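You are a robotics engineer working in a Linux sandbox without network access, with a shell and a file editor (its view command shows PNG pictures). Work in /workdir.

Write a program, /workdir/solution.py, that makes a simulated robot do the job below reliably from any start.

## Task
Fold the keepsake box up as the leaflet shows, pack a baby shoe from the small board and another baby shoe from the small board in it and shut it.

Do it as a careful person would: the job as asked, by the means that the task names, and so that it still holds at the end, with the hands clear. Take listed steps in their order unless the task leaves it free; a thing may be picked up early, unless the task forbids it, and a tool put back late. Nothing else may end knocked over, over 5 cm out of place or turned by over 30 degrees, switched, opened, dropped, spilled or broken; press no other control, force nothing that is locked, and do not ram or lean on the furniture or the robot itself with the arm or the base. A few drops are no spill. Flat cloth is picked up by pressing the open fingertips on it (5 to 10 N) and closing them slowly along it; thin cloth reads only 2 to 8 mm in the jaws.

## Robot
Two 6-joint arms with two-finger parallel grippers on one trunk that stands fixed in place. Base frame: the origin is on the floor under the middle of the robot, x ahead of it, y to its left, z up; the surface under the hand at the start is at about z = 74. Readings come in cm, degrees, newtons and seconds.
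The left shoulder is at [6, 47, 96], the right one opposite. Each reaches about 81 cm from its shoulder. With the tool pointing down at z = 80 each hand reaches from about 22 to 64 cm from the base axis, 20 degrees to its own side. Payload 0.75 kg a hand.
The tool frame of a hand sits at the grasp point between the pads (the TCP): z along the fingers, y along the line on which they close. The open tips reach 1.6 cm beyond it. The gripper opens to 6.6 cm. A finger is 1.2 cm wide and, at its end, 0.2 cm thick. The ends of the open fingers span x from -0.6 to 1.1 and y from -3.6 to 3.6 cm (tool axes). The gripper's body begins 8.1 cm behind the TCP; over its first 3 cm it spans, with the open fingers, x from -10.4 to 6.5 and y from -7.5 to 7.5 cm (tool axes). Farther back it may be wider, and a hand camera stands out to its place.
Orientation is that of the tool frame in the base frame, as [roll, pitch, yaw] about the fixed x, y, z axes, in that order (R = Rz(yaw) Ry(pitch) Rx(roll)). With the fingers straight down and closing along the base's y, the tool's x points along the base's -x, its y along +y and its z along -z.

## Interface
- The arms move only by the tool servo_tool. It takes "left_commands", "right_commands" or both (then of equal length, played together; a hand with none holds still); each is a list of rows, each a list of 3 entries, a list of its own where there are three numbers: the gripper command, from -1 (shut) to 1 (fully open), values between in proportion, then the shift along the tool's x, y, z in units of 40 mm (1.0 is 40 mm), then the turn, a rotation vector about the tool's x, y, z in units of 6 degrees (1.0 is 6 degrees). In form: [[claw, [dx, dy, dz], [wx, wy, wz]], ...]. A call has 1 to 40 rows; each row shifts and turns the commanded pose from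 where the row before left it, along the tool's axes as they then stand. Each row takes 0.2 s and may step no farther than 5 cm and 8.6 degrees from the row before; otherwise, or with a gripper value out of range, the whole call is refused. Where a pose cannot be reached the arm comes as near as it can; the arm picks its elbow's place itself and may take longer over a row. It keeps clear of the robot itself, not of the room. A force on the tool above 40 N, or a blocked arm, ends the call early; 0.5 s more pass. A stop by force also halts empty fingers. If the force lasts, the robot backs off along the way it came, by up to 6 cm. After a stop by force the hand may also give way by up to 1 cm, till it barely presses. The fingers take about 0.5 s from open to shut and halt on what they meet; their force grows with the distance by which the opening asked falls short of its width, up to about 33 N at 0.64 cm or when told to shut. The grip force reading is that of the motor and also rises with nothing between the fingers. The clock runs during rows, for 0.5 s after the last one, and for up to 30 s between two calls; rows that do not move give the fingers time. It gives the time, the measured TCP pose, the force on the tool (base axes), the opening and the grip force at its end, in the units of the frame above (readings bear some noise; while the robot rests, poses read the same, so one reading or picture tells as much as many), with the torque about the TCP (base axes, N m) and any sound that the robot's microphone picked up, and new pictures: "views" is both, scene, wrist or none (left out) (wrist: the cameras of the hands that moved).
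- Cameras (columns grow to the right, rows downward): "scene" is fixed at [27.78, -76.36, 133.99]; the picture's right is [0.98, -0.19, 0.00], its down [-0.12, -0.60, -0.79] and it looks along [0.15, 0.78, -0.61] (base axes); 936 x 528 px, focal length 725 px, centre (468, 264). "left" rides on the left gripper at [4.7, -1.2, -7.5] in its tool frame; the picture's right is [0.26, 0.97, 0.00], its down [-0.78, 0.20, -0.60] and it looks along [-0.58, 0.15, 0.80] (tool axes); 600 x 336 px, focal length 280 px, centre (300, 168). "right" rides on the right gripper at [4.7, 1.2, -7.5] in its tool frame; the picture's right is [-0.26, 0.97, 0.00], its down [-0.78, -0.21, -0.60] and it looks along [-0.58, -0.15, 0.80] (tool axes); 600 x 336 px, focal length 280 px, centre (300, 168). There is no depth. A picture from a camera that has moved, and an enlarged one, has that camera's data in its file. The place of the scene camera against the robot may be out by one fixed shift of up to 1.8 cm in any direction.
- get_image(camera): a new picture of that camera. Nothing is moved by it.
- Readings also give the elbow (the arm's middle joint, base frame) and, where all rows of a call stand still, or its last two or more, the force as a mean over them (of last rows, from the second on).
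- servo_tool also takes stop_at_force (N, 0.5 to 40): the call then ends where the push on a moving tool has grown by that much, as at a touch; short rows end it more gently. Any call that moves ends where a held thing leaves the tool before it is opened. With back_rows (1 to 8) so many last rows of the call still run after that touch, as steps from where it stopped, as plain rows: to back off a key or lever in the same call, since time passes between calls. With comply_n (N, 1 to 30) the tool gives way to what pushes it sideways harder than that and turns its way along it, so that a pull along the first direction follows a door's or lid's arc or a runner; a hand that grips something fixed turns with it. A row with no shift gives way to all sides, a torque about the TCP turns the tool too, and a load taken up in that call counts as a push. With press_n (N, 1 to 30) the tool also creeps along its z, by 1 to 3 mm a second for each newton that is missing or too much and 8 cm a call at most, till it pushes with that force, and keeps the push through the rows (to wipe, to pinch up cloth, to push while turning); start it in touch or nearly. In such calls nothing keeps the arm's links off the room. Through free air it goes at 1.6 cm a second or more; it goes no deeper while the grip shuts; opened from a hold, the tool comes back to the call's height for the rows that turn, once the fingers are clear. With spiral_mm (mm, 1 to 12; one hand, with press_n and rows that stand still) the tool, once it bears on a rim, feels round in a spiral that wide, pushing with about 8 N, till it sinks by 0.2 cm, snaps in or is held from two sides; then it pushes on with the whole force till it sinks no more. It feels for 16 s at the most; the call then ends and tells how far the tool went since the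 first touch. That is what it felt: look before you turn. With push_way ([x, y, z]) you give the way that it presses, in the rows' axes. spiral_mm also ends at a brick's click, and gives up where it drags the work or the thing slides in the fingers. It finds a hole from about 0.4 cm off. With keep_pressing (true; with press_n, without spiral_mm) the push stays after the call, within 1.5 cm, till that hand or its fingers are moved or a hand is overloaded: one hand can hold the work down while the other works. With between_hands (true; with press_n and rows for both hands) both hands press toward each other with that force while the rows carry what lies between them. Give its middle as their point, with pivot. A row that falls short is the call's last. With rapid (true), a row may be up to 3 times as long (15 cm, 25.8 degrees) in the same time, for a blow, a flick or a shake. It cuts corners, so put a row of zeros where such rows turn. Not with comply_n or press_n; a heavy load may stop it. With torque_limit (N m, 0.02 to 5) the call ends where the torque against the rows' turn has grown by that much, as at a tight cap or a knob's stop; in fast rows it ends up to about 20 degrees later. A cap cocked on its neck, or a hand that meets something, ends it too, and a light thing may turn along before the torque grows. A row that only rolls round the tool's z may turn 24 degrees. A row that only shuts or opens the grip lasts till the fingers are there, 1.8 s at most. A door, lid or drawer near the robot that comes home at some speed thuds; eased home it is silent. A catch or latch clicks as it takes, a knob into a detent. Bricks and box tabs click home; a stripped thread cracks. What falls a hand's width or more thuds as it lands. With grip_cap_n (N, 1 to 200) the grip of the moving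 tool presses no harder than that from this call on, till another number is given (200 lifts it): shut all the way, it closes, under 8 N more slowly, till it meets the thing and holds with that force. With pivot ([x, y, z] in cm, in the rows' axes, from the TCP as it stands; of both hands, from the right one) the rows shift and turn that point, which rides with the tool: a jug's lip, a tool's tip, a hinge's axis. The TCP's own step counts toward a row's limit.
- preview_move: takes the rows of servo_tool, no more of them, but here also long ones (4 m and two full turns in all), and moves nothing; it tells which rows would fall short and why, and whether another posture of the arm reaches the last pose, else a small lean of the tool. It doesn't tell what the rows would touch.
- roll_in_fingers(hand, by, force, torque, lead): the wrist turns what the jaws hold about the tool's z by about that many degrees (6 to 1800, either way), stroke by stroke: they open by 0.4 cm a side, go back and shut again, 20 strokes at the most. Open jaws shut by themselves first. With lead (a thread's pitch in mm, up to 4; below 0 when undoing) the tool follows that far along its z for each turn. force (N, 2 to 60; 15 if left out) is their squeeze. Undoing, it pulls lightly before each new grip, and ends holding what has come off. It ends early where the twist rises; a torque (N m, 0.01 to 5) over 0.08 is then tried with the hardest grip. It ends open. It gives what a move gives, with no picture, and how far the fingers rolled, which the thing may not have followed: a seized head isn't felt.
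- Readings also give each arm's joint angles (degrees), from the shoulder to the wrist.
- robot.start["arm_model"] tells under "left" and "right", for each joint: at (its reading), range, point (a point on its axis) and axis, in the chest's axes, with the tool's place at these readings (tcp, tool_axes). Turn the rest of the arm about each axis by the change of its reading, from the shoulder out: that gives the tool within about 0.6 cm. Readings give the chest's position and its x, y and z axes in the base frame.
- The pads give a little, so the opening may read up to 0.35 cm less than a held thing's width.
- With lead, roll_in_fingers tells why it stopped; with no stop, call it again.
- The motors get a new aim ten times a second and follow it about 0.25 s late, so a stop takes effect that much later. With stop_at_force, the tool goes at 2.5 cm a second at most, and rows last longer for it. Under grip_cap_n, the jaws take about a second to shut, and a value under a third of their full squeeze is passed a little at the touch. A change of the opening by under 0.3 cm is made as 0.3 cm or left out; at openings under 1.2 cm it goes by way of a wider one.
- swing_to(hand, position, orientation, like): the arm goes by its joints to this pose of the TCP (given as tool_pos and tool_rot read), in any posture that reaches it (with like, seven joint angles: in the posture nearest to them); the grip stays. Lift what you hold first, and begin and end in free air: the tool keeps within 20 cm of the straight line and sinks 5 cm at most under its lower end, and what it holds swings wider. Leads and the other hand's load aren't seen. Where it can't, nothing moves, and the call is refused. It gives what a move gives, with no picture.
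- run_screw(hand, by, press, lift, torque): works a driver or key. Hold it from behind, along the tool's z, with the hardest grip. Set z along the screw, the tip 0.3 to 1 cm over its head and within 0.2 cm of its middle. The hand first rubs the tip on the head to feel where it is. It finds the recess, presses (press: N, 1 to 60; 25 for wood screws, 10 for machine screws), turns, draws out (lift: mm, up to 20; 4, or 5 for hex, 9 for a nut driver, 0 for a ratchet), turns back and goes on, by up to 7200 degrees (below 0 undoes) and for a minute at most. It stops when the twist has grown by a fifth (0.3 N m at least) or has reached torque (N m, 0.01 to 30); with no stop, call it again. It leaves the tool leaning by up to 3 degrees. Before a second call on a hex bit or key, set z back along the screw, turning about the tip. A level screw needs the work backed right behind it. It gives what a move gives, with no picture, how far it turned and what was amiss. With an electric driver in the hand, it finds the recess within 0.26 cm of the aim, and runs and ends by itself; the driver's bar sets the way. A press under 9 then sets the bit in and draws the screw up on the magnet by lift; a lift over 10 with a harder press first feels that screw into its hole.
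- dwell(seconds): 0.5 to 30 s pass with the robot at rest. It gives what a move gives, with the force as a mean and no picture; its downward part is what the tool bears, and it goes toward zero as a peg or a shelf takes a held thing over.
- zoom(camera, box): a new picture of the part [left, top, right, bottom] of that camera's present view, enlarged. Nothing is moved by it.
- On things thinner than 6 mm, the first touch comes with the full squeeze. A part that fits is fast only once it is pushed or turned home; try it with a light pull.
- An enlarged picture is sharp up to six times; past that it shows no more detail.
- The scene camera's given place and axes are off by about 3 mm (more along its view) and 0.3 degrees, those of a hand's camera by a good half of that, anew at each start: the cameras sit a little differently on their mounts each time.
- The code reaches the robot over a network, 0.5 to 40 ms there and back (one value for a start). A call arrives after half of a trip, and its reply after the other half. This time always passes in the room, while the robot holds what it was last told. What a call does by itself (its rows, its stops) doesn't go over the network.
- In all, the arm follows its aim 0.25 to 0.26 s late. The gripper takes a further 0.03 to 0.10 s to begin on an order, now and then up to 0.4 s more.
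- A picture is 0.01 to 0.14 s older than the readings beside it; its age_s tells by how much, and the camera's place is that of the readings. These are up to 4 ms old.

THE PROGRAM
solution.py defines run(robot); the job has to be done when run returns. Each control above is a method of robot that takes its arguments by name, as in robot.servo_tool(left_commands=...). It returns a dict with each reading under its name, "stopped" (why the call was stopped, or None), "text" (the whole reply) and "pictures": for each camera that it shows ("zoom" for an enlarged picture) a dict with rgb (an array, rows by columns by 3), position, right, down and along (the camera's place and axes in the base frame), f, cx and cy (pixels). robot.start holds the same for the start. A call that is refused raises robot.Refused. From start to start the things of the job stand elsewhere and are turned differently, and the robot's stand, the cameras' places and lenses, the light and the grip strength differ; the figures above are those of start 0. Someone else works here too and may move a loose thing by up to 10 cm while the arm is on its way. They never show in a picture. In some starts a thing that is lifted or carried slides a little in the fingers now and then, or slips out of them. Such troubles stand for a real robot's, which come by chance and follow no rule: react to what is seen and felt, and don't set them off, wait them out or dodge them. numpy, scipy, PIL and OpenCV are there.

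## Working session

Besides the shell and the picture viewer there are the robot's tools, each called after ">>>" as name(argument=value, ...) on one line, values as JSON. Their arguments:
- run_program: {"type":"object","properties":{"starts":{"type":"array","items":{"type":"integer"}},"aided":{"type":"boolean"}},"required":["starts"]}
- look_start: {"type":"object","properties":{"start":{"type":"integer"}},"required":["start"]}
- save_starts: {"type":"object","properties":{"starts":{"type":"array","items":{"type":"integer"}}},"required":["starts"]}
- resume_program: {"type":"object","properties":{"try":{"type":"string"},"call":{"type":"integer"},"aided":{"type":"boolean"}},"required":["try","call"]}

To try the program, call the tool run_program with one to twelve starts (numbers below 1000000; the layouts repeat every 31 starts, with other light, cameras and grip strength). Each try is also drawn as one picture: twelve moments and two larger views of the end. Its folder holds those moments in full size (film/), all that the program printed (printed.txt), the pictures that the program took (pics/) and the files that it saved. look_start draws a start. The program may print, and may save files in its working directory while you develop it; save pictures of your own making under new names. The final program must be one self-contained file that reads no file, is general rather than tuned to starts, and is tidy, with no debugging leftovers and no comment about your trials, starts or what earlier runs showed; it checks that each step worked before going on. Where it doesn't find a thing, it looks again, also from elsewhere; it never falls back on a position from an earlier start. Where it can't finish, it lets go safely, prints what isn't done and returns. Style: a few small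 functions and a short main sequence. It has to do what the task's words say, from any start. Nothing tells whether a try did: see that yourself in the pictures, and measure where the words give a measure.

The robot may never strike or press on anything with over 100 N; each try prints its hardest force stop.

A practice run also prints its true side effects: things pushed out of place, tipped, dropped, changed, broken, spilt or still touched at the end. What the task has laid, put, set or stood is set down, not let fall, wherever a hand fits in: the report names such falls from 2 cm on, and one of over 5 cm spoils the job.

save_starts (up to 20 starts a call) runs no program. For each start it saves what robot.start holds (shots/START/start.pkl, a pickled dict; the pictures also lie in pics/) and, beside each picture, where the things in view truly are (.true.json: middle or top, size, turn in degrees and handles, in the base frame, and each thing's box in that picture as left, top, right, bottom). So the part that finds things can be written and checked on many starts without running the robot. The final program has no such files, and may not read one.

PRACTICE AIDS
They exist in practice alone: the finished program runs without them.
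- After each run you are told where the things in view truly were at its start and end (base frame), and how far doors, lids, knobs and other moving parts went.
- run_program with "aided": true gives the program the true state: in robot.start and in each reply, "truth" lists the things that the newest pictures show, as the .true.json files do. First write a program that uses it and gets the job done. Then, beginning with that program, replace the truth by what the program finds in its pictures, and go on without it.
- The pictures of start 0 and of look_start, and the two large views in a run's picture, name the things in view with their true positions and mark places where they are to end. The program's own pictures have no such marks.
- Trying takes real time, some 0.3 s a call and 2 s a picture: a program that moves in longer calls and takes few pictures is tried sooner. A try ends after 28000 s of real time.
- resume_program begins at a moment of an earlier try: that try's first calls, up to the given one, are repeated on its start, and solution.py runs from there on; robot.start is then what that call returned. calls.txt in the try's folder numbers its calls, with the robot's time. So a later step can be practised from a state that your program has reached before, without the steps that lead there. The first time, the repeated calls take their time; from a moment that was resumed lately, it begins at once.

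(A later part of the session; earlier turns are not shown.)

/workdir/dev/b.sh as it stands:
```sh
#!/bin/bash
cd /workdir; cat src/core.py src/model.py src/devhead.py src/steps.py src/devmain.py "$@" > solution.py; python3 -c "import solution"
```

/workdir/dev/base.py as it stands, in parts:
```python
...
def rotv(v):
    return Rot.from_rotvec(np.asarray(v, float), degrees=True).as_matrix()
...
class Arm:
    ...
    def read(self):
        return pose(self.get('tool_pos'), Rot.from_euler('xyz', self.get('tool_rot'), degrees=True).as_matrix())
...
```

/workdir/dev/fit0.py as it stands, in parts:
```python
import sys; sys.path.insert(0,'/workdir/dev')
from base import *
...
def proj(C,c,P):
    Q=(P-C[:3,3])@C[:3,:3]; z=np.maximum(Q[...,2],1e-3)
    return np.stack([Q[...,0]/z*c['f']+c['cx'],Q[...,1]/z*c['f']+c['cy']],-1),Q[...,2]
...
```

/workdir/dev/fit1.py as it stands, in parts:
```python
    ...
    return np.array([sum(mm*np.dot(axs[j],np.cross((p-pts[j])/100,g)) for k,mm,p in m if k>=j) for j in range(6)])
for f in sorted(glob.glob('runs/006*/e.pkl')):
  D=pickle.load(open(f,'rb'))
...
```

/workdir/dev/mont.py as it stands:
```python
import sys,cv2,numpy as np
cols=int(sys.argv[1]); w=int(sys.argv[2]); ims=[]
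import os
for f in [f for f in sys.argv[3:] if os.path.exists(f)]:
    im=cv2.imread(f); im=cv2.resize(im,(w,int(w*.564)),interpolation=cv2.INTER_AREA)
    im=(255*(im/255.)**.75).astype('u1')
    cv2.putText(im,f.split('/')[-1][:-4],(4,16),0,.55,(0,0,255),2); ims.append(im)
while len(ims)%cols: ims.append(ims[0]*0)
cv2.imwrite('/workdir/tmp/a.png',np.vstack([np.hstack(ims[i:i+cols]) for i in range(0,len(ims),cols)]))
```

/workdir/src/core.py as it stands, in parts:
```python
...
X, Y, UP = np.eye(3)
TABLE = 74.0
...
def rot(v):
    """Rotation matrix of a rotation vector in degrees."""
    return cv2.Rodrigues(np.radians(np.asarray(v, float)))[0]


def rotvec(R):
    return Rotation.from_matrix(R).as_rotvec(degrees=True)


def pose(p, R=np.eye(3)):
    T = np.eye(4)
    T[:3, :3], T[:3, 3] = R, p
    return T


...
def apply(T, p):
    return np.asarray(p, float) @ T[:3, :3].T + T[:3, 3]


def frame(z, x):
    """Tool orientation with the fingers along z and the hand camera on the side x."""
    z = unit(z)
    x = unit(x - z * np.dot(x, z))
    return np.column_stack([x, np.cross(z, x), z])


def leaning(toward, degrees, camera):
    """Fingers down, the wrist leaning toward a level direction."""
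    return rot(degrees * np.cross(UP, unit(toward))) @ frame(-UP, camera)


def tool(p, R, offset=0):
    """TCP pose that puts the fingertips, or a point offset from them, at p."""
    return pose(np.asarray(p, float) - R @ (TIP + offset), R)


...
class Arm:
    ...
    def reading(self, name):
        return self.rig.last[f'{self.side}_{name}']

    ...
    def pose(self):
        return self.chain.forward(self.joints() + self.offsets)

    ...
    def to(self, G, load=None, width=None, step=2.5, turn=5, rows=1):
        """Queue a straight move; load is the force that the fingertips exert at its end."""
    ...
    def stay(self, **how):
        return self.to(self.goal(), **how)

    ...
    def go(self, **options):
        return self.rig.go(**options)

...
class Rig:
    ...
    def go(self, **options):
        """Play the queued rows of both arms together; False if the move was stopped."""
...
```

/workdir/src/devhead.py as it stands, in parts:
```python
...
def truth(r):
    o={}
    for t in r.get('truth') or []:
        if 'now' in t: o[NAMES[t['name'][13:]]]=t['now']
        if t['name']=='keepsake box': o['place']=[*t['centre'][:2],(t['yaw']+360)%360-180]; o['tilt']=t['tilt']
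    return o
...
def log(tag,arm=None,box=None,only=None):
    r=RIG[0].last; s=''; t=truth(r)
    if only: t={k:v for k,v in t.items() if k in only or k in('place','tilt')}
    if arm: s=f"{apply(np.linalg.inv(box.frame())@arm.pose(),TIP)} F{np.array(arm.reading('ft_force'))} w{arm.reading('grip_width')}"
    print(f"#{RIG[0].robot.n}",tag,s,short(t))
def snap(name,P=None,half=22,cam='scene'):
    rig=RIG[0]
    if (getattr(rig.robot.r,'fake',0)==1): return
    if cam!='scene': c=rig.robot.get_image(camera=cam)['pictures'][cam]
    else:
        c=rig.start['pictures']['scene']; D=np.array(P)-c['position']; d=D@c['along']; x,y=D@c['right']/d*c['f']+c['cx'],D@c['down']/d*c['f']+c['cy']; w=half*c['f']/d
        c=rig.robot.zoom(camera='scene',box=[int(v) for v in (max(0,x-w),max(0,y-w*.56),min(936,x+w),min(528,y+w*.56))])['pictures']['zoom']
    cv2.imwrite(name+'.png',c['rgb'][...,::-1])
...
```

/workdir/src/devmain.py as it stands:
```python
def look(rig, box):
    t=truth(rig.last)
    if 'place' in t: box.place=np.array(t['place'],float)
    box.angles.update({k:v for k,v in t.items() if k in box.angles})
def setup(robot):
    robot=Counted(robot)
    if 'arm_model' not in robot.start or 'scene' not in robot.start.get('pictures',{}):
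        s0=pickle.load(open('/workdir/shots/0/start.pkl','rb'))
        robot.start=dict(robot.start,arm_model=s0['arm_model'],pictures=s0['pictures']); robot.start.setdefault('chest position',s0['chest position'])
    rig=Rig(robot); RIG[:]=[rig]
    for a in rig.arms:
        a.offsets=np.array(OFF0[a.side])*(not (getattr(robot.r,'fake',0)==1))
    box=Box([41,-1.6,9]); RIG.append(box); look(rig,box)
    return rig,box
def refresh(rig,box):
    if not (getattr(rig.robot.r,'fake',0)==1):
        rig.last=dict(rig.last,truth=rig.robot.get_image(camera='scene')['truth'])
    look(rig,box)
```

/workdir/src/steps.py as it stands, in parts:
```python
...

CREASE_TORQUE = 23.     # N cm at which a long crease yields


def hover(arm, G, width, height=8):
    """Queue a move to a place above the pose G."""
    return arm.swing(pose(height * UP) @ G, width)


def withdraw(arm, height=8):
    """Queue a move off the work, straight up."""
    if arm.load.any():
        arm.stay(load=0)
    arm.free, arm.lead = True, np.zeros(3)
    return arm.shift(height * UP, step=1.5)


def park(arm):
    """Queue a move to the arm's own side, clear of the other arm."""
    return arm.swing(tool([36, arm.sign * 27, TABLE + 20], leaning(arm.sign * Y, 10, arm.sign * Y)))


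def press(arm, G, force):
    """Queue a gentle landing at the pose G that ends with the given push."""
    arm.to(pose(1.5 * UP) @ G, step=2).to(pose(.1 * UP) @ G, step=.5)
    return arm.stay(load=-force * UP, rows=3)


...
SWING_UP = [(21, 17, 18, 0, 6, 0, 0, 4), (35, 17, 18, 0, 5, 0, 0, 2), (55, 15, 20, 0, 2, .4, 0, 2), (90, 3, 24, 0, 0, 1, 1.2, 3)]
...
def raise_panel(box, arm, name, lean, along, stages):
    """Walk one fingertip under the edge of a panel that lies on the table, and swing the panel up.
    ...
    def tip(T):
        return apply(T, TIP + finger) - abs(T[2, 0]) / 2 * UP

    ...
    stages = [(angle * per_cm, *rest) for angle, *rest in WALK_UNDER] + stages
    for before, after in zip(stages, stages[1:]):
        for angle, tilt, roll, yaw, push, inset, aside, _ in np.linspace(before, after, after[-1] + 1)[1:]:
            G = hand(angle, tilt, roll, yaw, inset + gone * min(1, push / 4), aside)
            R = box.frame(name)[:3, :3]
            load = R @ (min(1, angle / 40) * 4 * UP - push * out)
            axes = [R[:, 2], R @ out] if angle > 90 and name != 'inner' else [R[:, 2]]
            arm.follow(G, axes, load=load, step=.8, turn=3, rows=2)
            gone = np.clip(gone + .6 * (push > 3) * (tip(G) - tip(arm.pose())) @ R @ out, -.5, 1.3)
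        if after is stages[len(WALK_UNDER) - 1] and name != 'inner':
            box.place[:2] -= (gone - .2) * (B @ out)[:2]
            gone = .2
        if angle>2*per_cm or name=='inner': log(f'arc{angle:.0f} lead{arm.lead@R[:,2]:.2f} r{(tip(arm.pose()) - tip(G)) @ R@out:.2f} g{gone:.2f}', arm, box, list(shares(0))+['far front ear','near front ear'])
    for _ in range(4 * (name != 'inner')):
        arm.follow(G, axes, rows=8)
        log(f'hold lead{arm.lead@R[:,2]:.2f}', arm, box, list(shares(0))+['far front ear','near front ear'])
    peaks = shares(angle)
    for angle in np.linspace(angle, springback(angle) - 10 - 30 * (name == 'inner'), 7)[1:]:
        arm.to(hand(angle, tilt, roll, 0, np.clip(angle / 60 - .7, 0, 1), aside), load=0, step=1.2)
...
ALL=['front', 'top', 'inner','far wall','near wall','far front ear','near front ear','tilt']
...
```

```bash
cd /workdir; f=$(ls -d runs/* | tail -1); cut -c1-190 $f/printed.txt | grep "hold\|rest\|arc156\|arc178\|arc100\|peak\|STOP\|SOUND\|roll" | head -36
```

```text
#59 arc156 lead0.62 r-0.35 g0.64 [ 1.5 -3.6  3.5] F[ 3.2  1.3 12.5] w6.61 fw=141 ffe=-11 [35.5, -9.3, 1.0]
#60 hold lead0.90 [ 1.2 -3.6  3.2] F[ 5.3  3.5 11.7] w6.61 fw=146 ffe=-25 [35.5, -9.3, 1.0]
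#61 hold lead1.14 [ 1.3 -3.6  3.1] F[8.6 3.  7.8] w6.61 fw=146 ffe=-28 [35.5, -9.3, 1.0]
#62 hold lead1.20 [ 1.2 -3.7  3.2] F[9.4 4.5 3.5] w6.61 fw=146 ffe=-28 [35.5, -9.4, 1.0]
#63 hold lead1.20 [ 1.  -3.8  3.3] F[9.8 3.4 3.5] w6.61 fw=146 ffe=-28 [35.5, -9.4, 1.0]
#64 rest [ 5.5 -4.  13.3] F[-0.5 -1.4 -2.5] w6.61 fw=86 ffe=-12 [35.4, -9.4, 1.0]
#114 arc156 lead-0.96 r-0.37 g1.30 [-1.1  4.8  2.6] F[-1.3  2.9  1. ] w6.61 ffe=-12 [40.2, -8.5, -11.0]
#115 hold lead-1.04 [-0.9  4.9  2.7] F[-3.   2.6  0.4] w6.61 ffe=-12 [40.2, -8.5, -11.0]
#116 hold lead-0.90 [-0.5  4.6  3.2] F[ 2.  -1.6  0. ] w6.61 ffe=-12 [40.2, -8.5, -11.0]
#117 hold lead-1.03 [-1.   4.8  2.6] F[ 3.  -2.7 -1.1] w6.61 ffe=-12 [40.2, -8.5, -11.0]
#118 hold lead-0.85 [-0.8  4.6  3.1] F[-0.1 -0.5 -1.4] w6.61 ffe=-12 [40.2, -8.5, -11.0]
#119 rest [-5.9  4.  12.9] F[ 1.  -0.1 -1.3] w6.61 ffe=-12 [40.2, -8.5, -11.0]
#140 peak155 [-6.8 -4.6  2.8] F[ 0.3  0.  -1. ] w0.0  [38.7, -4.9, -1.0]
#142 rest [-4.7 -7.8  9. ] F[ 0.1  0.1 -2.3] w3.99  [38.7, -4.9, -1.0]
#149 peak155 [-6.7  4.7  2.8] F[-0.8  1.7  0.1] w0.0  [38.8, -4.9, -2.0]
#151 rest [-4.6  7.9  9.1] F[ 0.9  0.2 -1.6] w3.99  [38.8, -4.9, -2.0]
#166 peak155 [6.9 4.8 3.3] F[-2.4 -0.7  0.3] w0.3 ffe=147 fw=82 [34.8, -15.0, 4.0]
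#168 rest [4.8 7.6 9.4] F[ 1.1  0.9 -1.6] w3.99 ffe=87 fw=85 [34.5, -15.1, 4.0]
#176 peak155 [ 6.6 -4.5  3.3] F[-3.7 -3.9  5.1] w0.23 fbe=152 fw=84 [34.6, -15.2, 4.0]
#178 rest [ 4.7 -7.8  9.4] F[-0.4  0.2 -0.4] w3.99 fbe=90 fw=86 [34.6, -15.2, 4.0]
#224 arc100 lead-0.28 r-0.42 g0.86 [-3.   5.  11.7] F[-2.3  5.1  0. ] w6.61 inner=5 top=5 front=87 ffe=89 [35.1, -9.2, 0.0]
#232 arc178 lead-1.10 r-0.61 g0.86 [-3.1  1.2  7.3] F[ 2.7 -1.9  3.3] w6.57 inner=13 top=82 front=85 ffe=89 [35.1, -9.2, 0.0]
#233 rest [-3.2 11.1 18.7] F[ 0.6 -0.1 -1.9] w6.61 ffe=87 inner=2 front=50 top=40 [35.1, -9.2, 0.0]
#235 roll[60.1 49.9  3.2] lead[0.1 0.1 0. ] [-3.7 11.7  7.7] F[-1.2  3.7  1.1] w6.61 inner=2 top=46 fw=87 front=65 ffe=87 [35.1, -9.2, 0.0]
#236 roll[70. 60.  5.] lead[0.3 0.2 0.1] [-3.7  9.1  7.1] F[-2.   3.5  1.8] w6.61 top=55 inner=3 front=76 fw=87 ffe=88 [35.1, -9.2, 0.0]
#237 roll[75.  67.5  6.5] lead[0.4 0.3 0.1] [-3.7  8.   6.4] F[-1.6  2.5  2.5] w6.61 top=62 inner=4 front=81 fw=87 ffe=89 [35.1, -9.2, 0.0]
#238 roll[80. 75.  8.] lead[0.5 0.4 0.1] [-3.7  7.1  5.5] F[-2.   2.8  4.1] w6.61 top=70 inner=6 front=86 fw=87 ffe=89 [35.1, -9.2, 0.0]
#239 roll[81. 80.  9.] lead[0.7 0.5 0.2] [-3.7  6.7  5. ] F[-2.2  1.9  2.9] w6.0 top=77 inner=8 front=86 fw=87 ffe=90 [35.1, -9.2, 0.0]
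#240 roll[82. 85. 10.] lead[0.7 0.4 0.3] [-3.6  6.5  4.9] F[-2.5  1.5  2.4] w5.36 top=82 inner=9 front=87 fw=88 ffe=92 [35.1, -9.2, 0.0]
#241 roll[86.  86.5 10. ] lead[0.8 0.4 0.4] [-3.6  6.2  4.7] F[-1.9  3.5  3.6] w5.36 top=84 inner=10 front=91 fw=88 ffe=97 [35.1, -9.2, 0.0]
#242 roll[90. 88. 10.] lead[0.7 0.4 0.4] [-3.4  5.8  4.6] F[-2.3  3.9  4.5] w5.32 inner=14 top=84 front=91 fw=89 ffe=97 [35.1, -9.2, 0.0]
#243 roll[90.  89.7 21.7] lead[0.6 0.3 0.4] [-3.4  5.9  3.8] F[-1.2  4.3  2.6] w4.9 inner=15 top=96 front=91 fw=90 ffe=94 [35.1, -9.2, 0.0]
#244 roll[90.  91.3 33.3] lead[0.5 0.3 0.3] [-3.3  6.1  3.2] F[-1.6  4.5  5.7] w4.45 inner=23 top=99 front=90 fw=90 ffe=92 [35.1, -9.2, 0.0]
STOP 245 stopped in row 2 (left hand): the held thing left the tool; the commanded pose is now the measured one
#245 roll[90. 93. 45.] lead[-0.1 -0.   0. ] [-3.3  6.4  2.3] F[ 1.3 -1.4  1.9] w3.69 inner=40 front=90 top=99 fw=90 ffe=92 [35.1, -9.2, 0.0]
STOP 246 stopped in row 2 (left hand): the held thing left the tool; the commanded pose is now the measured one
```

```bash
cd /workdir; f=runs/044_start0; cut -c1-190 $f/printed.txt | sed -n 18,26p; cat > src/x5.py <<'E'
def run(robot):
    rig,box=setup(robot); refresh(rig,box)
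    arm=rig.left; arm.free=False
    for w in (1.7,1.4,1.1,.8,0):
        arm.stay(width=w,rows=3).go(); log('w',arm,box,ALL); print(rig.last['text'][:260].replace('\n','|'))
    arm.stay(width=4, rows=3).go(); log('open', arm, box, ALL)
    withdraw(arm, 7).go(); log('open', arm, box, ALL)
    B=box.frame()
    for u in (3,):
        G = tool(apply(B, [u, 7.7, 5.9]), leaning(B[:3, 1], 0, -B[:3, 0]))
        press(hover(arm, G, 0, 3), G, 8).go(); log('top', arm, box, ALL)
        for f in (14,20,26):
            arm.stay(load=-f*UP,rows=4).go(); log('top', arm, box, ALL); print(rig.last['text'][:60].replace('\n','|'))
        withdraw(arm, 3).go(); log('top', arm, box, ALL)
    print(rig.last['text'])
E
dev/b.sh src/x5.py
```

```text
#75 down [-11.8   3.    0.3] F[-1.   4.4 12.1] w6.61  [40.0, -8.3, -10.0]
#76 push [-10.3   2.9   0.3] F[-7.7  1.8 -1.2] w6.61  [40.1, -8.4, -10.0]
#96 arc3 lead-1.07 r-2.33 g0.20 [-7.9  3.   1.4] F[-4.4  6.  10.7] w6.61 ffe=-12 [40.3, -8.4, -11.0]
#100 arc21 lead-0.72 r-1.69 g1.30 [-7.5  3.3  1.9] F[ 1.   0.2 -1.5] w6.61 ffe=-12 [40.3, -8.5, -11.0]
#102 arc35 lead-0.89 r-1.43 g1.30 [-7.2  3.2  3. ] F[ 0.2 -0.3 -2.3] w6.61 ffe=-12 [40.3, -8.5, -11.0]
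#104 arc55 lead-1.06 r-0.81 g1.30 [-7.1  2.9  4.2] F[ 0.3 -0.2 -1.2] w6.61 ffe=-12 [40.3, -8.5, -11.0]
#107 arc90 lead-1.07 r-0.38 g1.30 [-5.   4.2  4.7] F[-2.7  2.9  0.9] w6.61 ffe=-12 [40.3, -8.5, -11.0]
#114 arc156 lead-0.96 r-0.37 g1.30 [-1.1  4.8  2.6] F[-1.3  2.9  1. ] w6.61 ffe=-12 [40.2, -8.5, -11.0]
#115 hold lead-1.04 [-0.9  4.9  2.7] F[-3.   2.6  0.4] w6.61 ffe=-12 [40.2, -8.5, -11.0]
```

>>> resume_program(try="runs/044_start0", call=249, aided=true)

```text
start 0: the program ran to its end; ended at 578 s after 13 calls; force stops 0; side effects: keepsake left back ear is still touched; picture: runs/045_start0/film.png
truly, at the start (base frame, cm): keepsake box middle [41.0, -1.6, 74.1], turned -171.0 degrees; baby shoe middle [44.2, 27.9, 76.2], turned -68.0 degrees; keepsake box inside top [41.0, -1.8, 74.3], turned -171.0 degrees; baby shoe middle [30.9, 23.5, 76.2], turned -73.0 degrees; keepsake box right side middle [30.2, -3.4, 74.1], turned to -0.0 degrees (shut 90.0, open 0.0); keepsake box right back ear middle [32.0, -14.0, 74.1], turned to 0.0 degrees (shut 90.0, open 0.0); keepsake box back wall middle [42.8, -12.4, 74.1], turned to -0.0 degrees (shut 90.0, open 0.0); keepsake box right front ear middle [28.5, 7.2, 74.1], turned to -0.0 degrees (shut 90.0, open 0.0); keepsake box right lid wing middle [34.9, -24.6, 74.1], turned to 0.0 degrees (shut 90.0, open 0.0); keepsake box lid middle [44.5, -22.6, 74.1], turned to 0.0 degrees (shut 90.0, open 0.0); keepsake box front wall middle [39.2, 9.2, 74.1], turned to -0.0 degrees (shut 90.0, open 0.0); keepsake box left side middle [51.8, 0.2, 74.1], turned to -0.0 degrees (shut 90.0, open 0.0); keepsake box left back ear middle [53.5, -10.4, 74.1], turned to 0.0 degrees (shut 90.0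, open 0.0); keepsake box wall top middle [38.7, 12.2, 74.1], turned to -0.0 degrees (shut 90.0, open 0.0); small board middle [37.5, 25.8, 74.2], turned -71.0 degrees; keepsake box inner wall middle [38.2, 15.2, 74.1], turned to -0.0 degrees (shut 90.0, open 0.0)
truly, at the end (base frame, cm): keepsake box middle [34.9, -8.1, 74.1], turned 179.0 degrees; baby shoe middle [44.2, 27.9, 76.2], turned -68.0 degrees; keepsake box inside top [34.9, -8.2, 74.3], turned 179.0 degrees; baby shoe middle [30.9, 23.5, 76.2], turned -73.0 degrees; keepsake box left back ear middle [40.2, -17.0, 76.9], turned to 68.9 degrees (shut 90.0, open 0.0); keepsake box inner wall middle [35.0, 0.8, 80.2], turned to 47.7 degrees (shut 90.0, open 0.0); keepsake box back wall middle [34.7, -19.0, 74.1], turned to -0.0 degrees (shut 90.0, open 0.0); keepsake box left side middle [43.1, -8.2, 76.9], turned to 89.0 degrees (shut 90.0, open 0.0); keepsake box left front ear middle [40.3, -0.2, 77.0], turned to 86.9 degrees (shut 90.0, open 0.0); keepsake box front wall middle [35.1, 1.8, 76.3], turned to 51.9 degrees (shut 90.0, open 0.0); keepsake box right side middle [24.0, -7.9, 74.2], turned to 0.1 degrees (shut 90.0, open 0.0); keepsake box right back ear middle [23.8, -18.6, 74.2], turned to 1.3 degrees (shut 90.0, open 0.0); keepsake box lid middle [34.5, -29.4, 74.1], turned to 0.0 degrees (shut 90.0, open 0.0); keepsake box right front ear middle [24.2, 2.9, 74.2], turned to 0.3 degrees (shut 90.0, open 0.0); keepsake box left lid wing middle [44.3, -29.9, 74.2], turned to 0.3 degrees (shut 90.0, open 0.0); keepsake box right lid wing middle [24.7, -29.5, 74.2], turned to 0.4 degrees (shut 90.0, open 0.0)
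truly, parts that move: keepsake box right side turns from 90 (shut) to 0 (open) degrees: -0 at the start, -0 to 4.6 on the way, 0.1 at the end; keepsake box right back ear turns from 90 (shut) to 0 (open) degrees: 0 at the start, 0 to 1.3 on the way, 1.3 at the end; keepsake box back wall turns from 90 (shut) to 0 (open) degrees: -0 at the start, -0.1 to 0.1 on the way, -0 at the end; keepsake box right front ear turns from 90 (shut) to 0 (open) degrees: -0 at the start, -0 to 0.3 on the way, 0.3 at the end; keepsake box right lid wing turns from 90 (shut) to 0 (open) degrees: 0 at the start, 0 to 0.5 on the way, 0.4 at the end; keepsake box lid turns from 90 (shut) to 0 (open) degrees: 0 at the start, -0.1 to 0.2 on the way, 0 at the end; keepsake box front wall turns from 90 (shut) to 0 (open) degrees: -0 at the start, -0.1 to 91 on the way, 51.9 at the end; keepsake box left side turns from 90 (shut) to 0 (open) degrees: -0 at the start, -0 to 146.5 on the way, 89 at the end
36, 4.17]|left_wrist_torque: [-0.36, 0.09, 0.0]|left_grip_width: 1.79|left_grasp_force: 25.2|left_joint angles: [64.4,
#5 w [-3.3  7.5  1.9] F[ 2.1 -3.4  3.2] w1.79 inner=84 front=89 top=82 fw=90 ffe=90 [35.0, -9.3, 1.0]
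t: 564.3|left_tool_pos: [31.79, -1.15, 77.47]|left_tool_rot: [-178.6, 8.2, -176.9]|left_ft_force: [2.1, -3.4, 3.2]|left_mean force: [2.1, -3.23, 3.69]|left_wrist_torque: [-0.36, 0.05, 0.04]|left_grip_width: 1.79|left_grasp_force: 23.7|left_joint angles: [64.4,
#6 w [-3.4  7.5  1.9] F[ 1.7 -3.1  3.5] w1.75 inner=85 front=89 top=82 fw=90 ffe=90 [35.0, -9.3, 1.0]
t: 565.5|left_tool_pos: [31.78, -1.14, 77.47]|left_tool_rot: [-178.6, 8.2, -176.9]|left_ft_force: [1.7, -3.1, 3.5]|left_mean force: [1.57, -3.02, 2.83]|left_wrist_torque: [-0.34, 0.13, 0.05]|left_grip_width: 1.75|left_grasp_force: 24.0|left_joint angles: [64.4
#7 open [-3.4  7.5  1.9] F[ 1.6 -1.9  1.3] w3.99 inner=70 front=88 top=80 fw=90 ffe=90 [34.9, -8.9, 0.0]
#8 open [-3.5  7.9  8.3] F[-0.6 -0.2 -1.5] w3.99 inner=48 fw=88 top=56 front=52 ffe=87 [34.9, -8.1, -1.0]
#9 top [3.  7.6 5.9] F[ 1.2 -1.8 12.5] w0.0 inner=58 ffe=91 top=62 front=54 fw=90 [34.9, -8.1, -1.0]
#10 top [3.  7.5 5.9] F[-0.2 -1.3 17.3] w0.0 inner=60 ffe=94 top=59 front=54 fw=90 [34.9, -8.1, -1.0]
t: 572.4|left_tool_pos: [38.29, -1.13, 81.6]|left_tool_rot: 
#11 top [3.  7.5 5.9] F[ 0.4 -0.6 21.6] w0.0 inner=63 ffe=96 top=57 front=55 fw=90 [34.9, -8.1, -1.0]
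t: 573.8|left_tool_pos: [38.29, -1.14, 81.58]|left_tool_rot:
#12 top [3.  7.5 5.8] F[ 3.7 -6.8 27.3] w0.0 inner=68 ffe=98 top=52 front=56 fw=90 [34.9, -8.1, -1.0]
t: 575.1|left_tool_pos: [38.29, -1.14, 81.54]|left_tool_rot:
#13 top [3.  7.5 8.8] F[ 0.2 -0.3 -2.1] w0.0 inner=48 fw=89 ffe=87 top=56 front=52 [34.9, -8.1, -1.0]
t: 577.6
left_tool_pos: [38.3, -1.16, 84.51]
left_tool_rot: [-179.4, -3.1, -177.4]
left_ft_force: [0.2, -0.3, -2.1]
left_wrist_torque: [-0.02, -0.01, 0.01]
left_grip_width: 0.0
left_grasp_force: 25.8
left_joint angles: [55.2, 57.6, 0.0, 37.4, 2.9, 86.2, 57.5]
left_elbow: [22.29, 23.59, 107.12]
right_tool_pos: [36.95, -13.0, 75.85]
right_tool_rot: [179.5, -19.3, 89.7]
right_ft_force: [-0.6, 0.5, 0.5]
right_wrist_torque: [0.02, -0.03, 0.01]
right_grip_width: 0.0
right_grasp_force: 25.9
right_joint angles: [41.7, 34.0, 0.0, 105.6, 28.7, 30.0, 108.4]
right_elbow: [22.2, -32.59, 117.5]
left joints allow a turn about the tool's z of: [230.0, -110.0]
chest position: [-0.0, -0.0, 95.98]
chest axes: [[1.0, 0.0, 0.0], [0.0, 1.0, 0.0], [0.0, 0.0, 1.0]]
```

```bash
cd /workdir; f=$(ls -d runs/* | tail -1); cut -c1-280 $f/printed.txt | head -24
```

```text
#2 w [-3.3  7.4  1.9] F[ 2.3 -4.5  3.6] w1.94 inner=78 front=89 top=86 fw=90 ffe=90 [35.0, -9.3, 1.0]
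t: 560.4|left_tool_pos: [31.81, -1.22, 77.5]|left_tool_rot: [-178.6, 8.2, -176.9]|left_ft_force: [2.3, -4.5, 3.6]|left_mean force: [2.29, -5.35, 3.94]|left_wrist_torque: [-0.06, 0.07, 0.07]|left_grip_width: 1.94|left_grasp_force: 12.2|left_joint angles: [64.4,
#3 w [-3.3  7.4  1.9] F[ 1.3 -2.4  4.4] w1.82 inner=82 front=89 top=84 fw=90 ffe=90 [35.0, -9.3, 1.0]
t: 562.0|left_tool_pos: [31.79, -1.17, 77.47]|left_tool_rot: [-178.6, 8.2, -177.0]|left_ft_force: [1.3, -2.4, 4.4]|left_mean force: [1.74, -3.61, 4.49]|left_wrist_torque: [-0.3, 0.12, 0.08]|left_grip_width: 1.82|left_grasp_force: 20.0|left_joint angles: [64.4,
#4 w [-3.3  7.4  1.9] F[ 1.7 -3.4  4.1] w1.79 inner=83 front=89 top=83 fw=90 ffe=90 [35.0, -9.3, 1.0]
t: 563.2|left_tool_pos: [31.79, -1.16, 77.47]|left_tool_rot: [-178.6, 8.2, -176.9]|left_ft_force: [1.7, -3.4, 4.1]|left_mean force: [2.07, -3.36, 4.17]|left_wrist_torque: [-0.36, 0.09, 0.0]|left_grip_width: 1.79|left_grasp_force: 25.2|left_joint angles: [64.4,
#5 w [-3.3  7.5  1.9] F[ 2.1 -3.4  3.2] w1.79 inner=84 front=89 top=82 fw=90 ffe=90 [35.0, -9.3, 1.0]
t: 564.3|left_tool_pos: [31.79, -1.15, 77.47]|left_tool_rot: [-178.6, 8.2, -176.9]|left_ft_force: [2.1, -3.4, 3.2]|left_mean force: [2.1, -3.23, 3.69]|left_wrist_torque: [-0.36, 0.05, 0.04]|left_grip_width: 1.79|left_grasp_force: 23.7|left_joint angles: [64.4,
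#6 w [-3.4  7.5  1.9] F[ 1.7 -3.1  3.5] w1.75 inner=85 front=89 top=82 fw=90 ffe=90 [35.0, -9.3, 1.0]
t: 565.5|left_tool_pos: [31.78, -1.14, 77.47]|left_tool_rot: [-178.6, 8.2, -176.9]|left_ft_force: [1.7, -3.1, 3.5]|left_mean force: [1.57, -3.02, 2.83]|left_wrist_torque: [-0.34, 0.13, 0.05]|left_grip_width: 1.75|left_grasp_force: 24.0|left_joint angles: [64.4
#7 open [-3.4  7.5  1.9] F[ 1.6 -1.9  1.3] w3.99 inner=70 front=88 top=80 fw=90 ffe=90 [34.9, -8.9, 0.0]
#8 open [-3.5  7.9  8.3] F[-0.6 -0.2 -1.5] w3.99 inner=48 fw=88 top=56 front=52 ffe=87 [34.9, -8.1, -1.0]
#9 top [3.  7.6 5.9] F[ 1.2 -1.8 12.5] w0.0 inner=58 ffe=91 top=62 front=54 fw=90 [34.9, -8.1, -1.0]
#10 top [3.  7.5 5.9] F[-0.2 -1.3 17.3] w0.0 inner=60 ffe=94 top=59 front=54 fw=90 [34.9, -8.1, -1.0]
t: 572.4|left_tool_pos: [38.29, -1.13, 81.6]|left_tool_rot: 
#11 top [3.  7.5 5.9] F[ 0.4 -0.6 21.6] w0.0 inner=63 ffe=96 top=57 front=55 fw=90 [34.9, -8.1, -1.0]
t: 573.8|left_tool_pos: [38.29, -1.14, 81.58]|left_tool_rot:
#12 top [3.  7.5 5.8] F[ 3.7 -6.8 27.3] w0.0 inner=68 ffe=98 top=52 front=56 fw=90 [34.9, -8.1, -1.0]
t: 575.1|left_tool_pos: [38.29, -1.14, 81.54]|left_tool_rot:
#13 top [3.  7.5 8.8] F[ 0.2 -0.3 -2.1] w0.0 inner=48 fw=89 ffe=87 top=56 front=52 [34.9, -8.1, -1.0]
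t: 577.6
left_tool_pos: [38.3, -1.16, 84.51]
left_tool_rot: [-179.4, -3.1, -177.4]
left_ft_force: [0.2, -0.3, -2.1]
```

```bash
cd /workdir; cat > src/x5.py <<'E'
def run(robot):
    rig,box=setup(robot); refresh(rig,box)
    arm=rig.left
    B=box.frame()
    snap('before', apply(B,[0,7,2]), 10)
    for u in (3,):
        G = tool(apply(B, [u, 7.7, 5.9]), leaning(B[:3, 1], 0, -B[:3, 0]))
        press(hover(arm, G, 0, 3), G, 5).go(); log('top', arm, box, ALL)
        for f in (9,13,17,21,26,30):
            arm.stay(load=-f*UP,rows=4).go(); log('top', arm, box, ALL); print([l for l in rig.last['text'].split('\n') if not l.startswith(('left','right','chest','t:'))])
        withdraw(arm, 3).go(); log('top', arm, box, ALL)
    park(arm); park(withdraw(rig.right)).go()
    snap('after', apply(B,[0,7,2]), 10)
E
dev/b.sh src/x5.py
```

```text
(no output)
```

>>> resume_program(try="runs/044_start0", call=254, aided=true)

```text
start 0: the program ran to its end; ended at 592 s after 12 calls; force stops 0; side effects: none; picture: runs/046_start0/film.png
truly, at the start (base frame, cm): keepsake box middle [41.0, -1.6, 74.1], turned -171.0 degrees; baby shoe middle [44.2, 27.9, 76.2], turned -68.0 degrees; keepsake box inside top [41.0, -1.8, 74.3], turned -171.0 degrees; baby shoe middle [30.9, 23.5, 76.2], turned -73.0 degrees; keepsake box right side middle [30.2, -3.4, 74.1], turned to -0.0 degrees (shut 90.0, open 0.0); keepsake box right back ear middle [32.0, -14.0, 74.1], turned to 0.0 degrees (shut 90.0, open 0.0); keepsake box back wall middle [42.8, -12.4, 74.1], turned to -0.0 degrees (shut 90.0, open 0.0); keepsake box right front ear middle [28.5, 7.2, 74.1], turned to -0.0 degrees (shut 90.0, open 0.0); keepsake box right lid wing middle [34.9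, -24.6, 74.1], turned to 0.0 degrees (shut 90.0, open 0.0); keepsake box lid middle [44.5, -22.6, 74.1], turned to 0.0 degrees (shut 90.0, open 0.0); keepsake box front wall middle [39.2, 9.2, 74.1], turned to -0.0 degrees (shut 90.0, open 0.0); keepsake box left side middle [51.8, 0.2, 74.1], turned to -0.0 degrees (shut 90.0, open 0.0); keepsake box left back ear middle [53.5, -10.4, 74.1], turned to 0.0 degrees (shut 90.0, open 0.0); keepsake box wall top middle [38.7, 12.2, 74.1], turned to -0.0 degrees (shut 90.0, open 0.0); small board middle [37.5, 25.8, 74.2], turned -71.0 degrees; keepsake box inner wall middle [38.2, 15.2, 74.1], turned to -0.0 degrees (shut 90.0, open 0.0)
truly, at the end (base frame, cm): keepsake box middle [35.0, -8.8, 74.1], turned 180.0 degrees; baby shoe middle [44.2, 27.9, 76.2], turned -68.0 degrees; keepsake box inside top [35.0, -8.9, 74.3], turned 180.0 degrees; baby shoe middle [30.9, 23.5, 76.2], turned -73.0 degrees; keepsake box left back ear middle [40.3, -17.2, 76.9], turned to 78.3 degrees (shut 90.0, open 0.0); keepsake box lid middle [35.0, -30.1, 74.2], turned to -0.0 degrees (shut 90.0, open 0.0); small board middle [37.5, 25.8, 74.2], turned -71.0 degrees; keepsake box back wall middle [35.0, -19.7, 74.2], turned to 0.0 degrees (shut 90.0, open 0.0); keepsake box left lid wing middle [44.8, -30.4, 74.2], turned to 0.3 degrees (shut 90.0, open 0.0); keepsake box right lid wing middle [25.2, -30.4, 74.2], turned to 0.4 degrees (shut 90.0, open 0.0); keepsake box lid flap middle [35.0, -40.0, 74.2], turned to 0.4 degrees (shut 90.0, open 0.0); keepsake box right back ear middle [24.1, -19.5, 74.2], turned to 0.5 degrees (shut 90.0, open 0.0); keepsake box left side middle [43.2, -8.8, 76.9], turned to 90.0 degrees (shut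 90.0, open 0.0); keepsake box wall top middle [35.0, -0.9, 79.8], turned to 69.7 degrees (shut 90.0, open 0.0); keepsake box right side middle [24.1, -8.8, 74.2], turned to 0.1 degrees (shut 90.0, open 0.0); keepsake box inner wall middle [35.0, -1.3, 77.2], turned to 108.4 degrees (shut 90.0, open 0.0)
truly, parts that move: keepsake box right side turns from 90 (shut) to 0 (open) degrees: -0 at the start, -0 to 0.1 on the way, 0.1 at the end; keepsake box right back ear turns from 90 (shut) to 0 (open) degrees: 0 at the start, 0 to 0.5 on the way, 0.5 at the end; keepsake box back wall turns from 90 (shut) to 0 (open) degrees: -0 at the start, -0.3 to -0 on the way, 0 at the end; keepsake box right front ear turns from 90 (shut) to 0 (open) degrees: -0 at the start, -0 to 0.3 on the way, 0.3 at the end; keepsake box right lid wing turns from 90 (shut) to 0 (open) degrees: 0 at the start, 0 to 0.4 on the way, 0.4 at the end; keepsake box lid turns from 90 (shut) to 0 (open) degrees: 0 at the start, 0 to 0 on the way, -0 at the end; keepsake box front wall turns from 90 (shut) to 0 (open) degrees: -0 at the start, -0 to 89.9 on the way, 89.8 at the end; keepsake box left side turns from 90 (shut) to 0 (open) degrees: -0 at the start, -0 to 90.4 on the way, 90 at the end
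#3 top [3.1 8.  5.9] F[-2.5  3.5  2.9] w0.0 top=70 inner=109 front=90 fw=90 [35.0, -8.7, 0.0]
#4 top [3.1 8.  5.9] F[0.4 0.4 7.8] w0.0 top=70 inner=109 front=90 fw=90 [35.0, -8.7, 0.0]
[]
#5 top [3.1 8.  5.8] F[ 2.9 -2.9 13. ] w0.0 top=70 inner=109 front=90 fw=90 [35.0, -8.7, 0.0]
[]
#6 top [3.1 8.  5.8] F[ 0.1  0.4 14.5] w0.0 top=70 inner=109 front=90 fw=90 [35.0, -8.7, 0.0]
[]
#7 top [3.1 8.  5.8] F[-0.1  0.9 17.4] w0.0 top=70 inner=108 front=90 fw=90 [35.0, -8.7, 0.0]
[]
#8 top [3.1 8.  5.8] F[ 3.6 -3.3 24.6] w0.0 top=70 inner=108 front=90 fw=90 [35.0, -8.7, 0.0]
[]
#9 top [3.1 8.  5.8] F[ 4.2 -5.5 27.8] w0.0 top=70 inner=108 front=90 fw=90 [35.0, -8.7, 0.0]
[]
#10 top [3.3 7.8 9.6] F[ 0.2 -0.4 -1.6] w0.0 top=70 fw=90 inner=108 front=90 [35.0, -8.8, 0.0]
```

```bash
cd /workdir; ls runs/046_start0 runs/046_start0/pics; python3 dev/mont.py 1 1100 runs/046_start0/after.png
```

```text
runs/046_start0:
after.png
before.png
calls.txt
film
film.png
pics
printed.txt
solution.py

runs/046_start0/pics:
302_scene.json
302_scene.png
303_zoom.json
303_zoom.png
313_zoom.json
313_zoom.png
```

View /workdir/tmp/a.png

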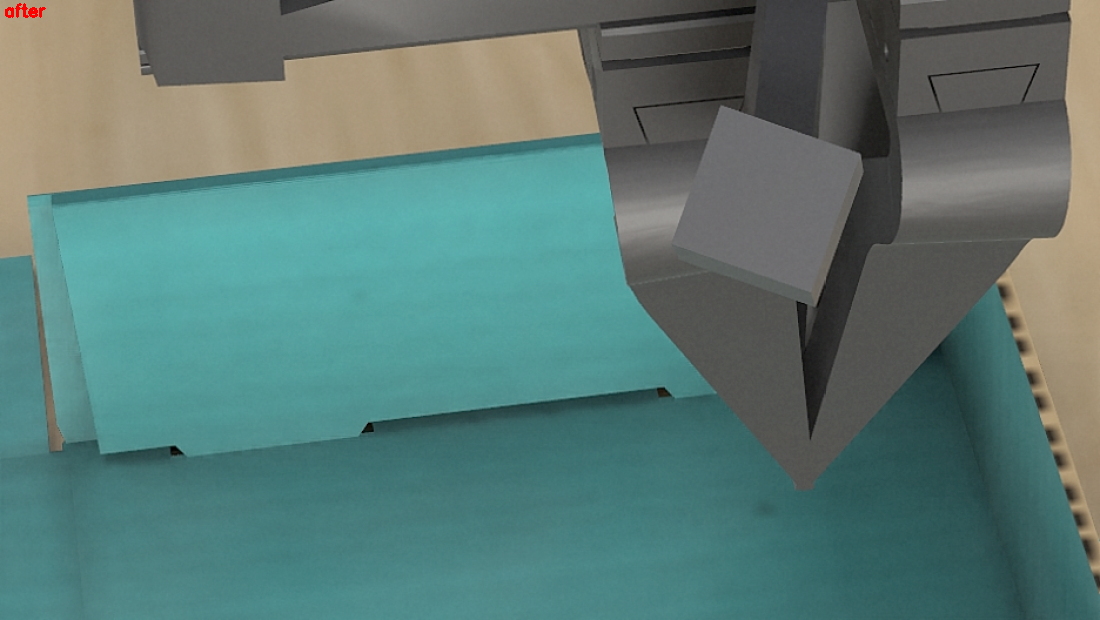

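```bash
cd /workdir; cat > tmp/slot.py <<'E'
import sys; sys.path.insert(0,'/workdir/dev')
from fit0 import *
import glob
out=[]
for f in sorted(glob.glob('runs/006*/e.pkl'))[:3]:
    D=pickle.load(open(f,'rb')); B=pose([*D['box']['centre'][:2],74.3],rotv([0,0,D['box']['yaw']+180]))
    L=[]
    for p in D['pics']:
        if not p['ok']: continue
        x,d=proj(p['C'],p['c'],np.array([[-4.5,7.5,0],[4.5,7.5,0]])@B[:3,:3].T+B[:3,3])
        if (x>0).all() and (x[:,0]<600).all() and (x[:,1]<336).all(): L.append((d.max(),p))
    L.sort(key=lambda t:t[0])
    for d,p in L[:2]:
        S=60; U,V=np.meshgrid(np.arange(-9,9,1/S),np.arange(9,6,-1/S)); Q=np.stack([U,V,0*U],-1)@B[:3,:3].T+B[:3,3]
        x,_=proj(p['C'],p['c'],Q); x=(x-.5).astype('f4'); w=cv2.remap(p['c']['rgb'],x[...,0],x[...,1],cv2.INTER_CUBIC)[...,::-1].copy()
        w=(255*(w/255.)**.7).astype('u1')
        for v in (7,7.5,8,8.15):
            for u in (-1,7.5): cv2.line(w,(int((u+9)*S),int((9-v)*S)),(int((u+10.2)*S),int((9-v)*S)),(0,0,255),1)
        cv2.putText(w,f'{d:.0f} '+str((np.linalg.inv(B)@p['C'])[:3,3].round()),(500,170),0,.5,(255,255,255)); out.append(w)
cv2.imwrite('tmp/a.png',np.vstack(out[:4]))
E
python3 tmp/slot.py
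```

```text
(no output)
```

View /workdir/tmp/a.png

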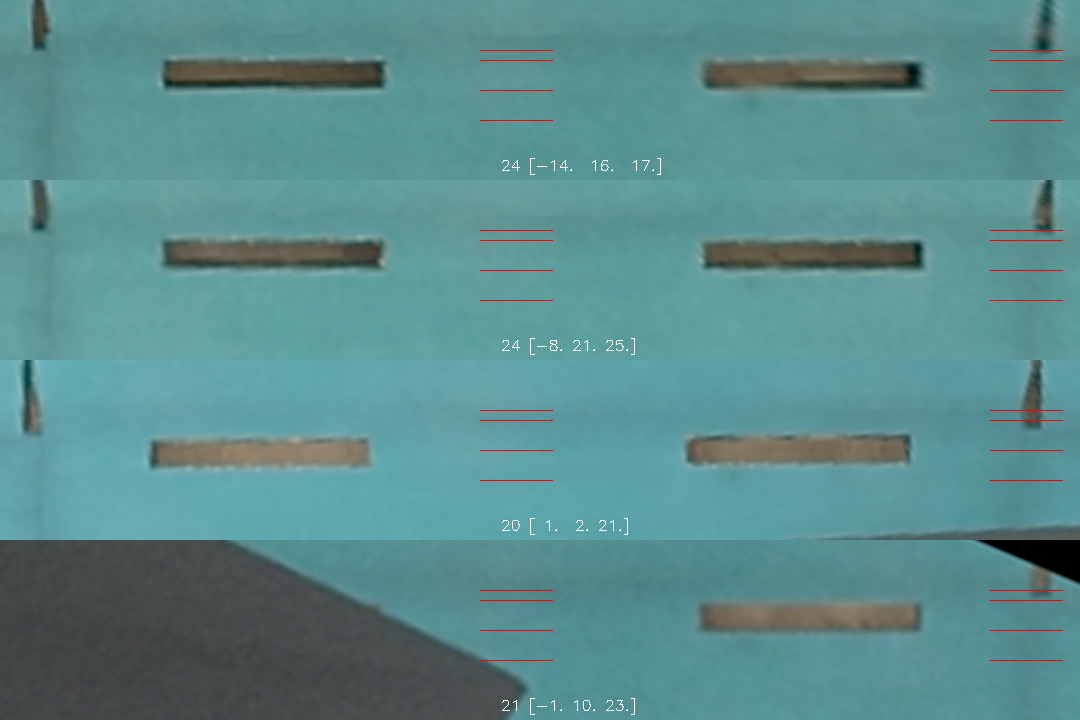

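```bash
cd /workdir; cat > src/x5.py <<'E'
def run(robot):
    rig,box=setup(robot); refresh(rig,box)
    arm=rig.left
    B=box.frame()
    G = tool(apply(B, [-3.5, 7.8, 1.9]), rot(-8*B[:3,1])@leaning(B[:3, 1], 0, -B[:3, 0]))
    hover(arm,G,4,6).to(G,step=1.5).go(); log('at',arm,box,ALL)
    arm.free=False
    def L(t): log(t,arm,box,ALL); print('   grip',arm.reading('grasp_force'),[l for l in rig.last['text'].split('\n') if not l.startswith(('left','right','chest','t:'))])
    arm.stay(width=0,rows=6).go(); L('pinch')
    for cap in (16,10,7):
        arm.stay(rows=4).go(grip_cap_n=cap); L(f'cap{cap}')
    for d in (8,14,18):
        arm.stay(load=-d*UP,rows=4).go(); L(f'down{d}')
    arm.stay(width=4, load=0, rows=3).go(grip_cap_n=200); L('open')
    withdraw(arm, 7).go(); L('open')
    park(arm); park(withdraw(rig.right)).go()
    arm.stay().go()
    snap('after', apply(B,[0,7,2]), 10)
E
dev/b.sh src/x5.py
```

```text
(no output)
```

>>> resume_program(try="runs/044_start0", call=254, aided=true)

```text
start 0: the program ran to its end; ended at 595 s after 14 calls; force stops 0; side effects: none; picture: runs/047_start0/film.png
truly, at the start (base frame, cm): keepsake box middle [41.0, -1.6, 74.1], turned -171.0 degrees; baby shoe middle [44.2, 27.9, 76.2], turned -68.0 degrees; keepsake box inside top [41.0, -1.8, 74.3], turned -171.0 degrees; baby shoe middle [30.9, 23.5, 76.2], turned -73.0 degrees; keepsake box right side middle [30.2, -3.4, 74.1], turned to -0.0 degrees (shut 90.0, open 0.0); keepsake box right back ear middle [32.0, -14.0, 74.1], turned to 0.0 degrees (shut 90.0, open 0.0); keepsake box back wall middle [42.8, -12.4, 74.1], turned to -0.0 degrees (shut 90.0, open 0.0); keepsake box right front ear middle [28.5, 7.2, 74.1],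 turned to -0.0 degrees (shut 90.0, open 0.0); keepsake box right lid wing middle [34.9, -24.6, 74.1], turned to 0.0 degrees (shut 90.0, open 0.0); keepsake box lid middle [44.5, -22.6, 74.1], turned to 0.0 degrees (shut 90.0, open 0.0); keepsake box front wall middle [39.2, 9.2, 74.1], turned to -0.0 degrees (shut 90.0, open 0.0); keepsake box left side middle [51.8, 0.2, 74.1], turned to -0.0 degrees (shut 90.0, open 0.0); keepsake box left back ear middle [53.5, -10.4, 74.1], turned to 0.0 degrees (shut 90.0, open 0.0); keepsake box wall top middle [38.7, 12.2, 74.1], turned to -0.0 degrees (shut 90.0, open 0.0); small board middle [37.5, 25.8, 74.2], turned -71.0 degrees; keepsake box inner wall middle [38.2, 15.2, 74.1], turned to -0.0 degrees (shut 90.0, open 0.0)
truly, at the end (base frame, cm): keepsake box middle [34.9, -8.1, 74.1], turned -180.0 degrees; baby shoe middle [44.2, 27.9, 76.2], turned -68.0 degrees; keepsake box inside top [34.9, -8.3, 74.3], turned -180.0 degrees; baby shoe middle [30.9, 23.5, 76.2], turned -73.0 degrees; keepsake box lid middle [35.1, -29.4, 74.1], turned to -0.0 degrees (shut 90.0, open 0.0); small board middle [37.5, 25.8, 74.2], turned -71.0 degrees; keepsake box left back ear middle [40.4, -16.8, 76.9], turned to 72.0 degrees (shut 90.0, open 0.0); keepsake box back wall middle [35.0, -19.0, 74.1], turned to 0.0 degrees (shut 90.0, open 0.0); keepsake box left lid wing middle [44.9, -29.7, 74.2], turned to 0.3 degrees (shut 90.0, open 0.0); keepsake box right lid wing middle [25.3, -29.8, 74.2], turned to 0.4 degrees (shut 90.0, open 0.0); keepsake box lid flap middle [35.2, -39.3, 74.2], turned to 0.4 degrees (shut 90.0, open 0.0); keepsake box right back ear middle [24.1, -18.9, 74.2], turned to 0.5 degrees (shut 90.0, open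 0.0); keepsake box left side middle [43.1, -8.0, 76.9], turned to 90.1 degrees (shut 90.0, open 0.0); keepsake box right side middle [24.0, -8.2, 74.2], turned to 0.2 degrees (shut 90.0, open 0.0); keepsake box wall top middle [34.9, -0.2, 79.7], turned to 80.5 degrees (shut 90.0, open 0.0); keepsake box inner wall middle [34.9, -0.6, 77.0], turned to 98.7 degrees (shut 90.0, open 0.0)
truly, parts that move: keepsake box right side turns from 90 (shut) to 0 (open) degrees: -0 at the start, -0 to 0.2 on the way, 0.2 at the end; keepsake box right back ear turns from 90 (shut) to 0 (open) degrees: 0 at the start, 0 to 0.5 on the way, 0.5 at the end; keepsake box back wall turns from 90 (shut) to 0 (open) degrees: -0 at the start, -0.1 to -0 on the way, 0 at the end; keepsake box right front ear turns from 90 (shut) to 0 (open) degrees: -0 at the start, -0 to 0.3 on the way, 0.3 at the end; keepsake box right lid wing turns from 90 (shut) to 0 (open) degrees: 0 at the start, 0 to 0.4 on the way, 0.4 at the end; keepsake box lid turns from 90 (shut) to 0 (open) degrees: 0 at the start, 0 to 0 on the way, -0 at the end; keepsake box front wall turns from 90 (shut) to 0 (open) degrees: -0 at the start, -0 to 90 on the way, 89.5 at the end; keepsake box left side turns from 90 (shut) to 0 (open) degrees: -0 at the start, -0 to 90.1 on the way, 90.1 at the end
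#2 at [-3.3  7.7  2.7] F[ 0.  -0.4  1.2] w4.07 inner=109 top=70 front=90 fw=90 [35.0, -8.7, 0.0]
#3 pinch [-3.4  7.9  2.5] F[-1.4  1.7  4.1] w0.84 inner=110 front=90 top=70 fw=90 [35.0, -8.6, 0.0]
   grip 30.3 []
#4 cap16 [-3.4  7.9  2.5] F[ 0.  -0.3  4.6] w0.84 inner=110 front=90 top=70 fw=90 [35.0, -8.6, 0.0]
   grip 17.2 []
#5 cap10 [-3.4  7.9  2.5] F[0.8 0.  5.1] w0.87 inner=110 front=90 top=71 fw=90 [35.0, -8.6, 0.0]
   grip 10.6 []
#6 cap7 [-3.3  7.9  2.5] F[-0.4  2.1  4.8] w0.87 inner=109 front=90 top=71 fw=90 [35.1, -8.6, 0.0]
   grip 7.4 []
#7 down8 [-3.3  7.9  2.4] F[-0.2  0.4  8.1] w0.91 inner=101 front=90 top=79 fw=90 [35.1, -8.6, 0.0]
   grip 7.5 []
SOUND 8 heard: click, click
#8 down14 [-3.3  7.9  2.1] F[ 0.4 -1.6 10. ] w0.95 inner=100 front=90 top=80 fw=90 [35.1, -8.6, 0.0]
   grip 9.1 ['heard: click, click']
#9 down18 [-3.6  8.2  1.6] F[ 2.9 -5.6 10. ] w0.91 inner=100 front=90 top=81 fw=90 [35.0, -8.3, 0.0]
   grip 8.9 []
#10 open [-3.1  7.7  2.8] F[ 1.7 -1.3 -1.9] w4.03 inner=99 top=80 front=90 fw=90 [34.9, -8.1, 0.0]
   grip 0.0 []
#11 open [-3.2  7.8  9.6] F[ 0.1  0.4 -2. ] w4.03 top=80 fw=90 inner=99 front=90 [34.9, -8.1, 0.0]
   grip 0.1 []
```

```bash
cd /workdir; sed -n 68,76p runs/044_start0/calls.txt; python3 - <<'E'
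s=open('src/steps.py').read()
s=s.replace("""-.5, 1.3)
""","""-.5, 1.3)
            if VERB and angle<25: t=tip(arm.pose())-tip(G); print(f"{angle:.1f} t{tilt:.0f} r{roll:.0f} y{yaw:.0f} | a={truth(arm.rig.last).get(name,-9):.1f} z={tip(arm.pose())[2]-TABLE:.2f} dz={t[2]:.2f} dr={t@B@out:.2f} da={t@B@lean:.2f} g={gone:.2f} lead={arm.lead[2]:.2f} rot{rotvec(arm.pose()[:3,:3]@G[:3,:3].T)} F{np.array(arm.reading('ft_force'))}")
""")
s=s.replace("CREASE_TORQUE = 23.","VERB=0\nCREASE_TORQUE = 23.")
open('src/steps.py','w').write(s)
E
cat > src/x5.py <<'E'
VERB=1
def run(robot):
    rig,box=setup(robot); refresh(rig,box)
    raise_panel(box, rig.left, 'near wall', Y, 2, SWING_UP[:1])
E
dev/b.sh src/x5.py
```

```text
68 127.5 s servo_tool
69 128.9 s servo_tool
70 130.2 s servo_tool
71 134.8 s servo_tool
72 143.4 s servo_tool
73 144.5 s servo_tool
74 153.1 s servo_tool
75 153.8 s servo_tool
76 155.8 s servo_tool
```

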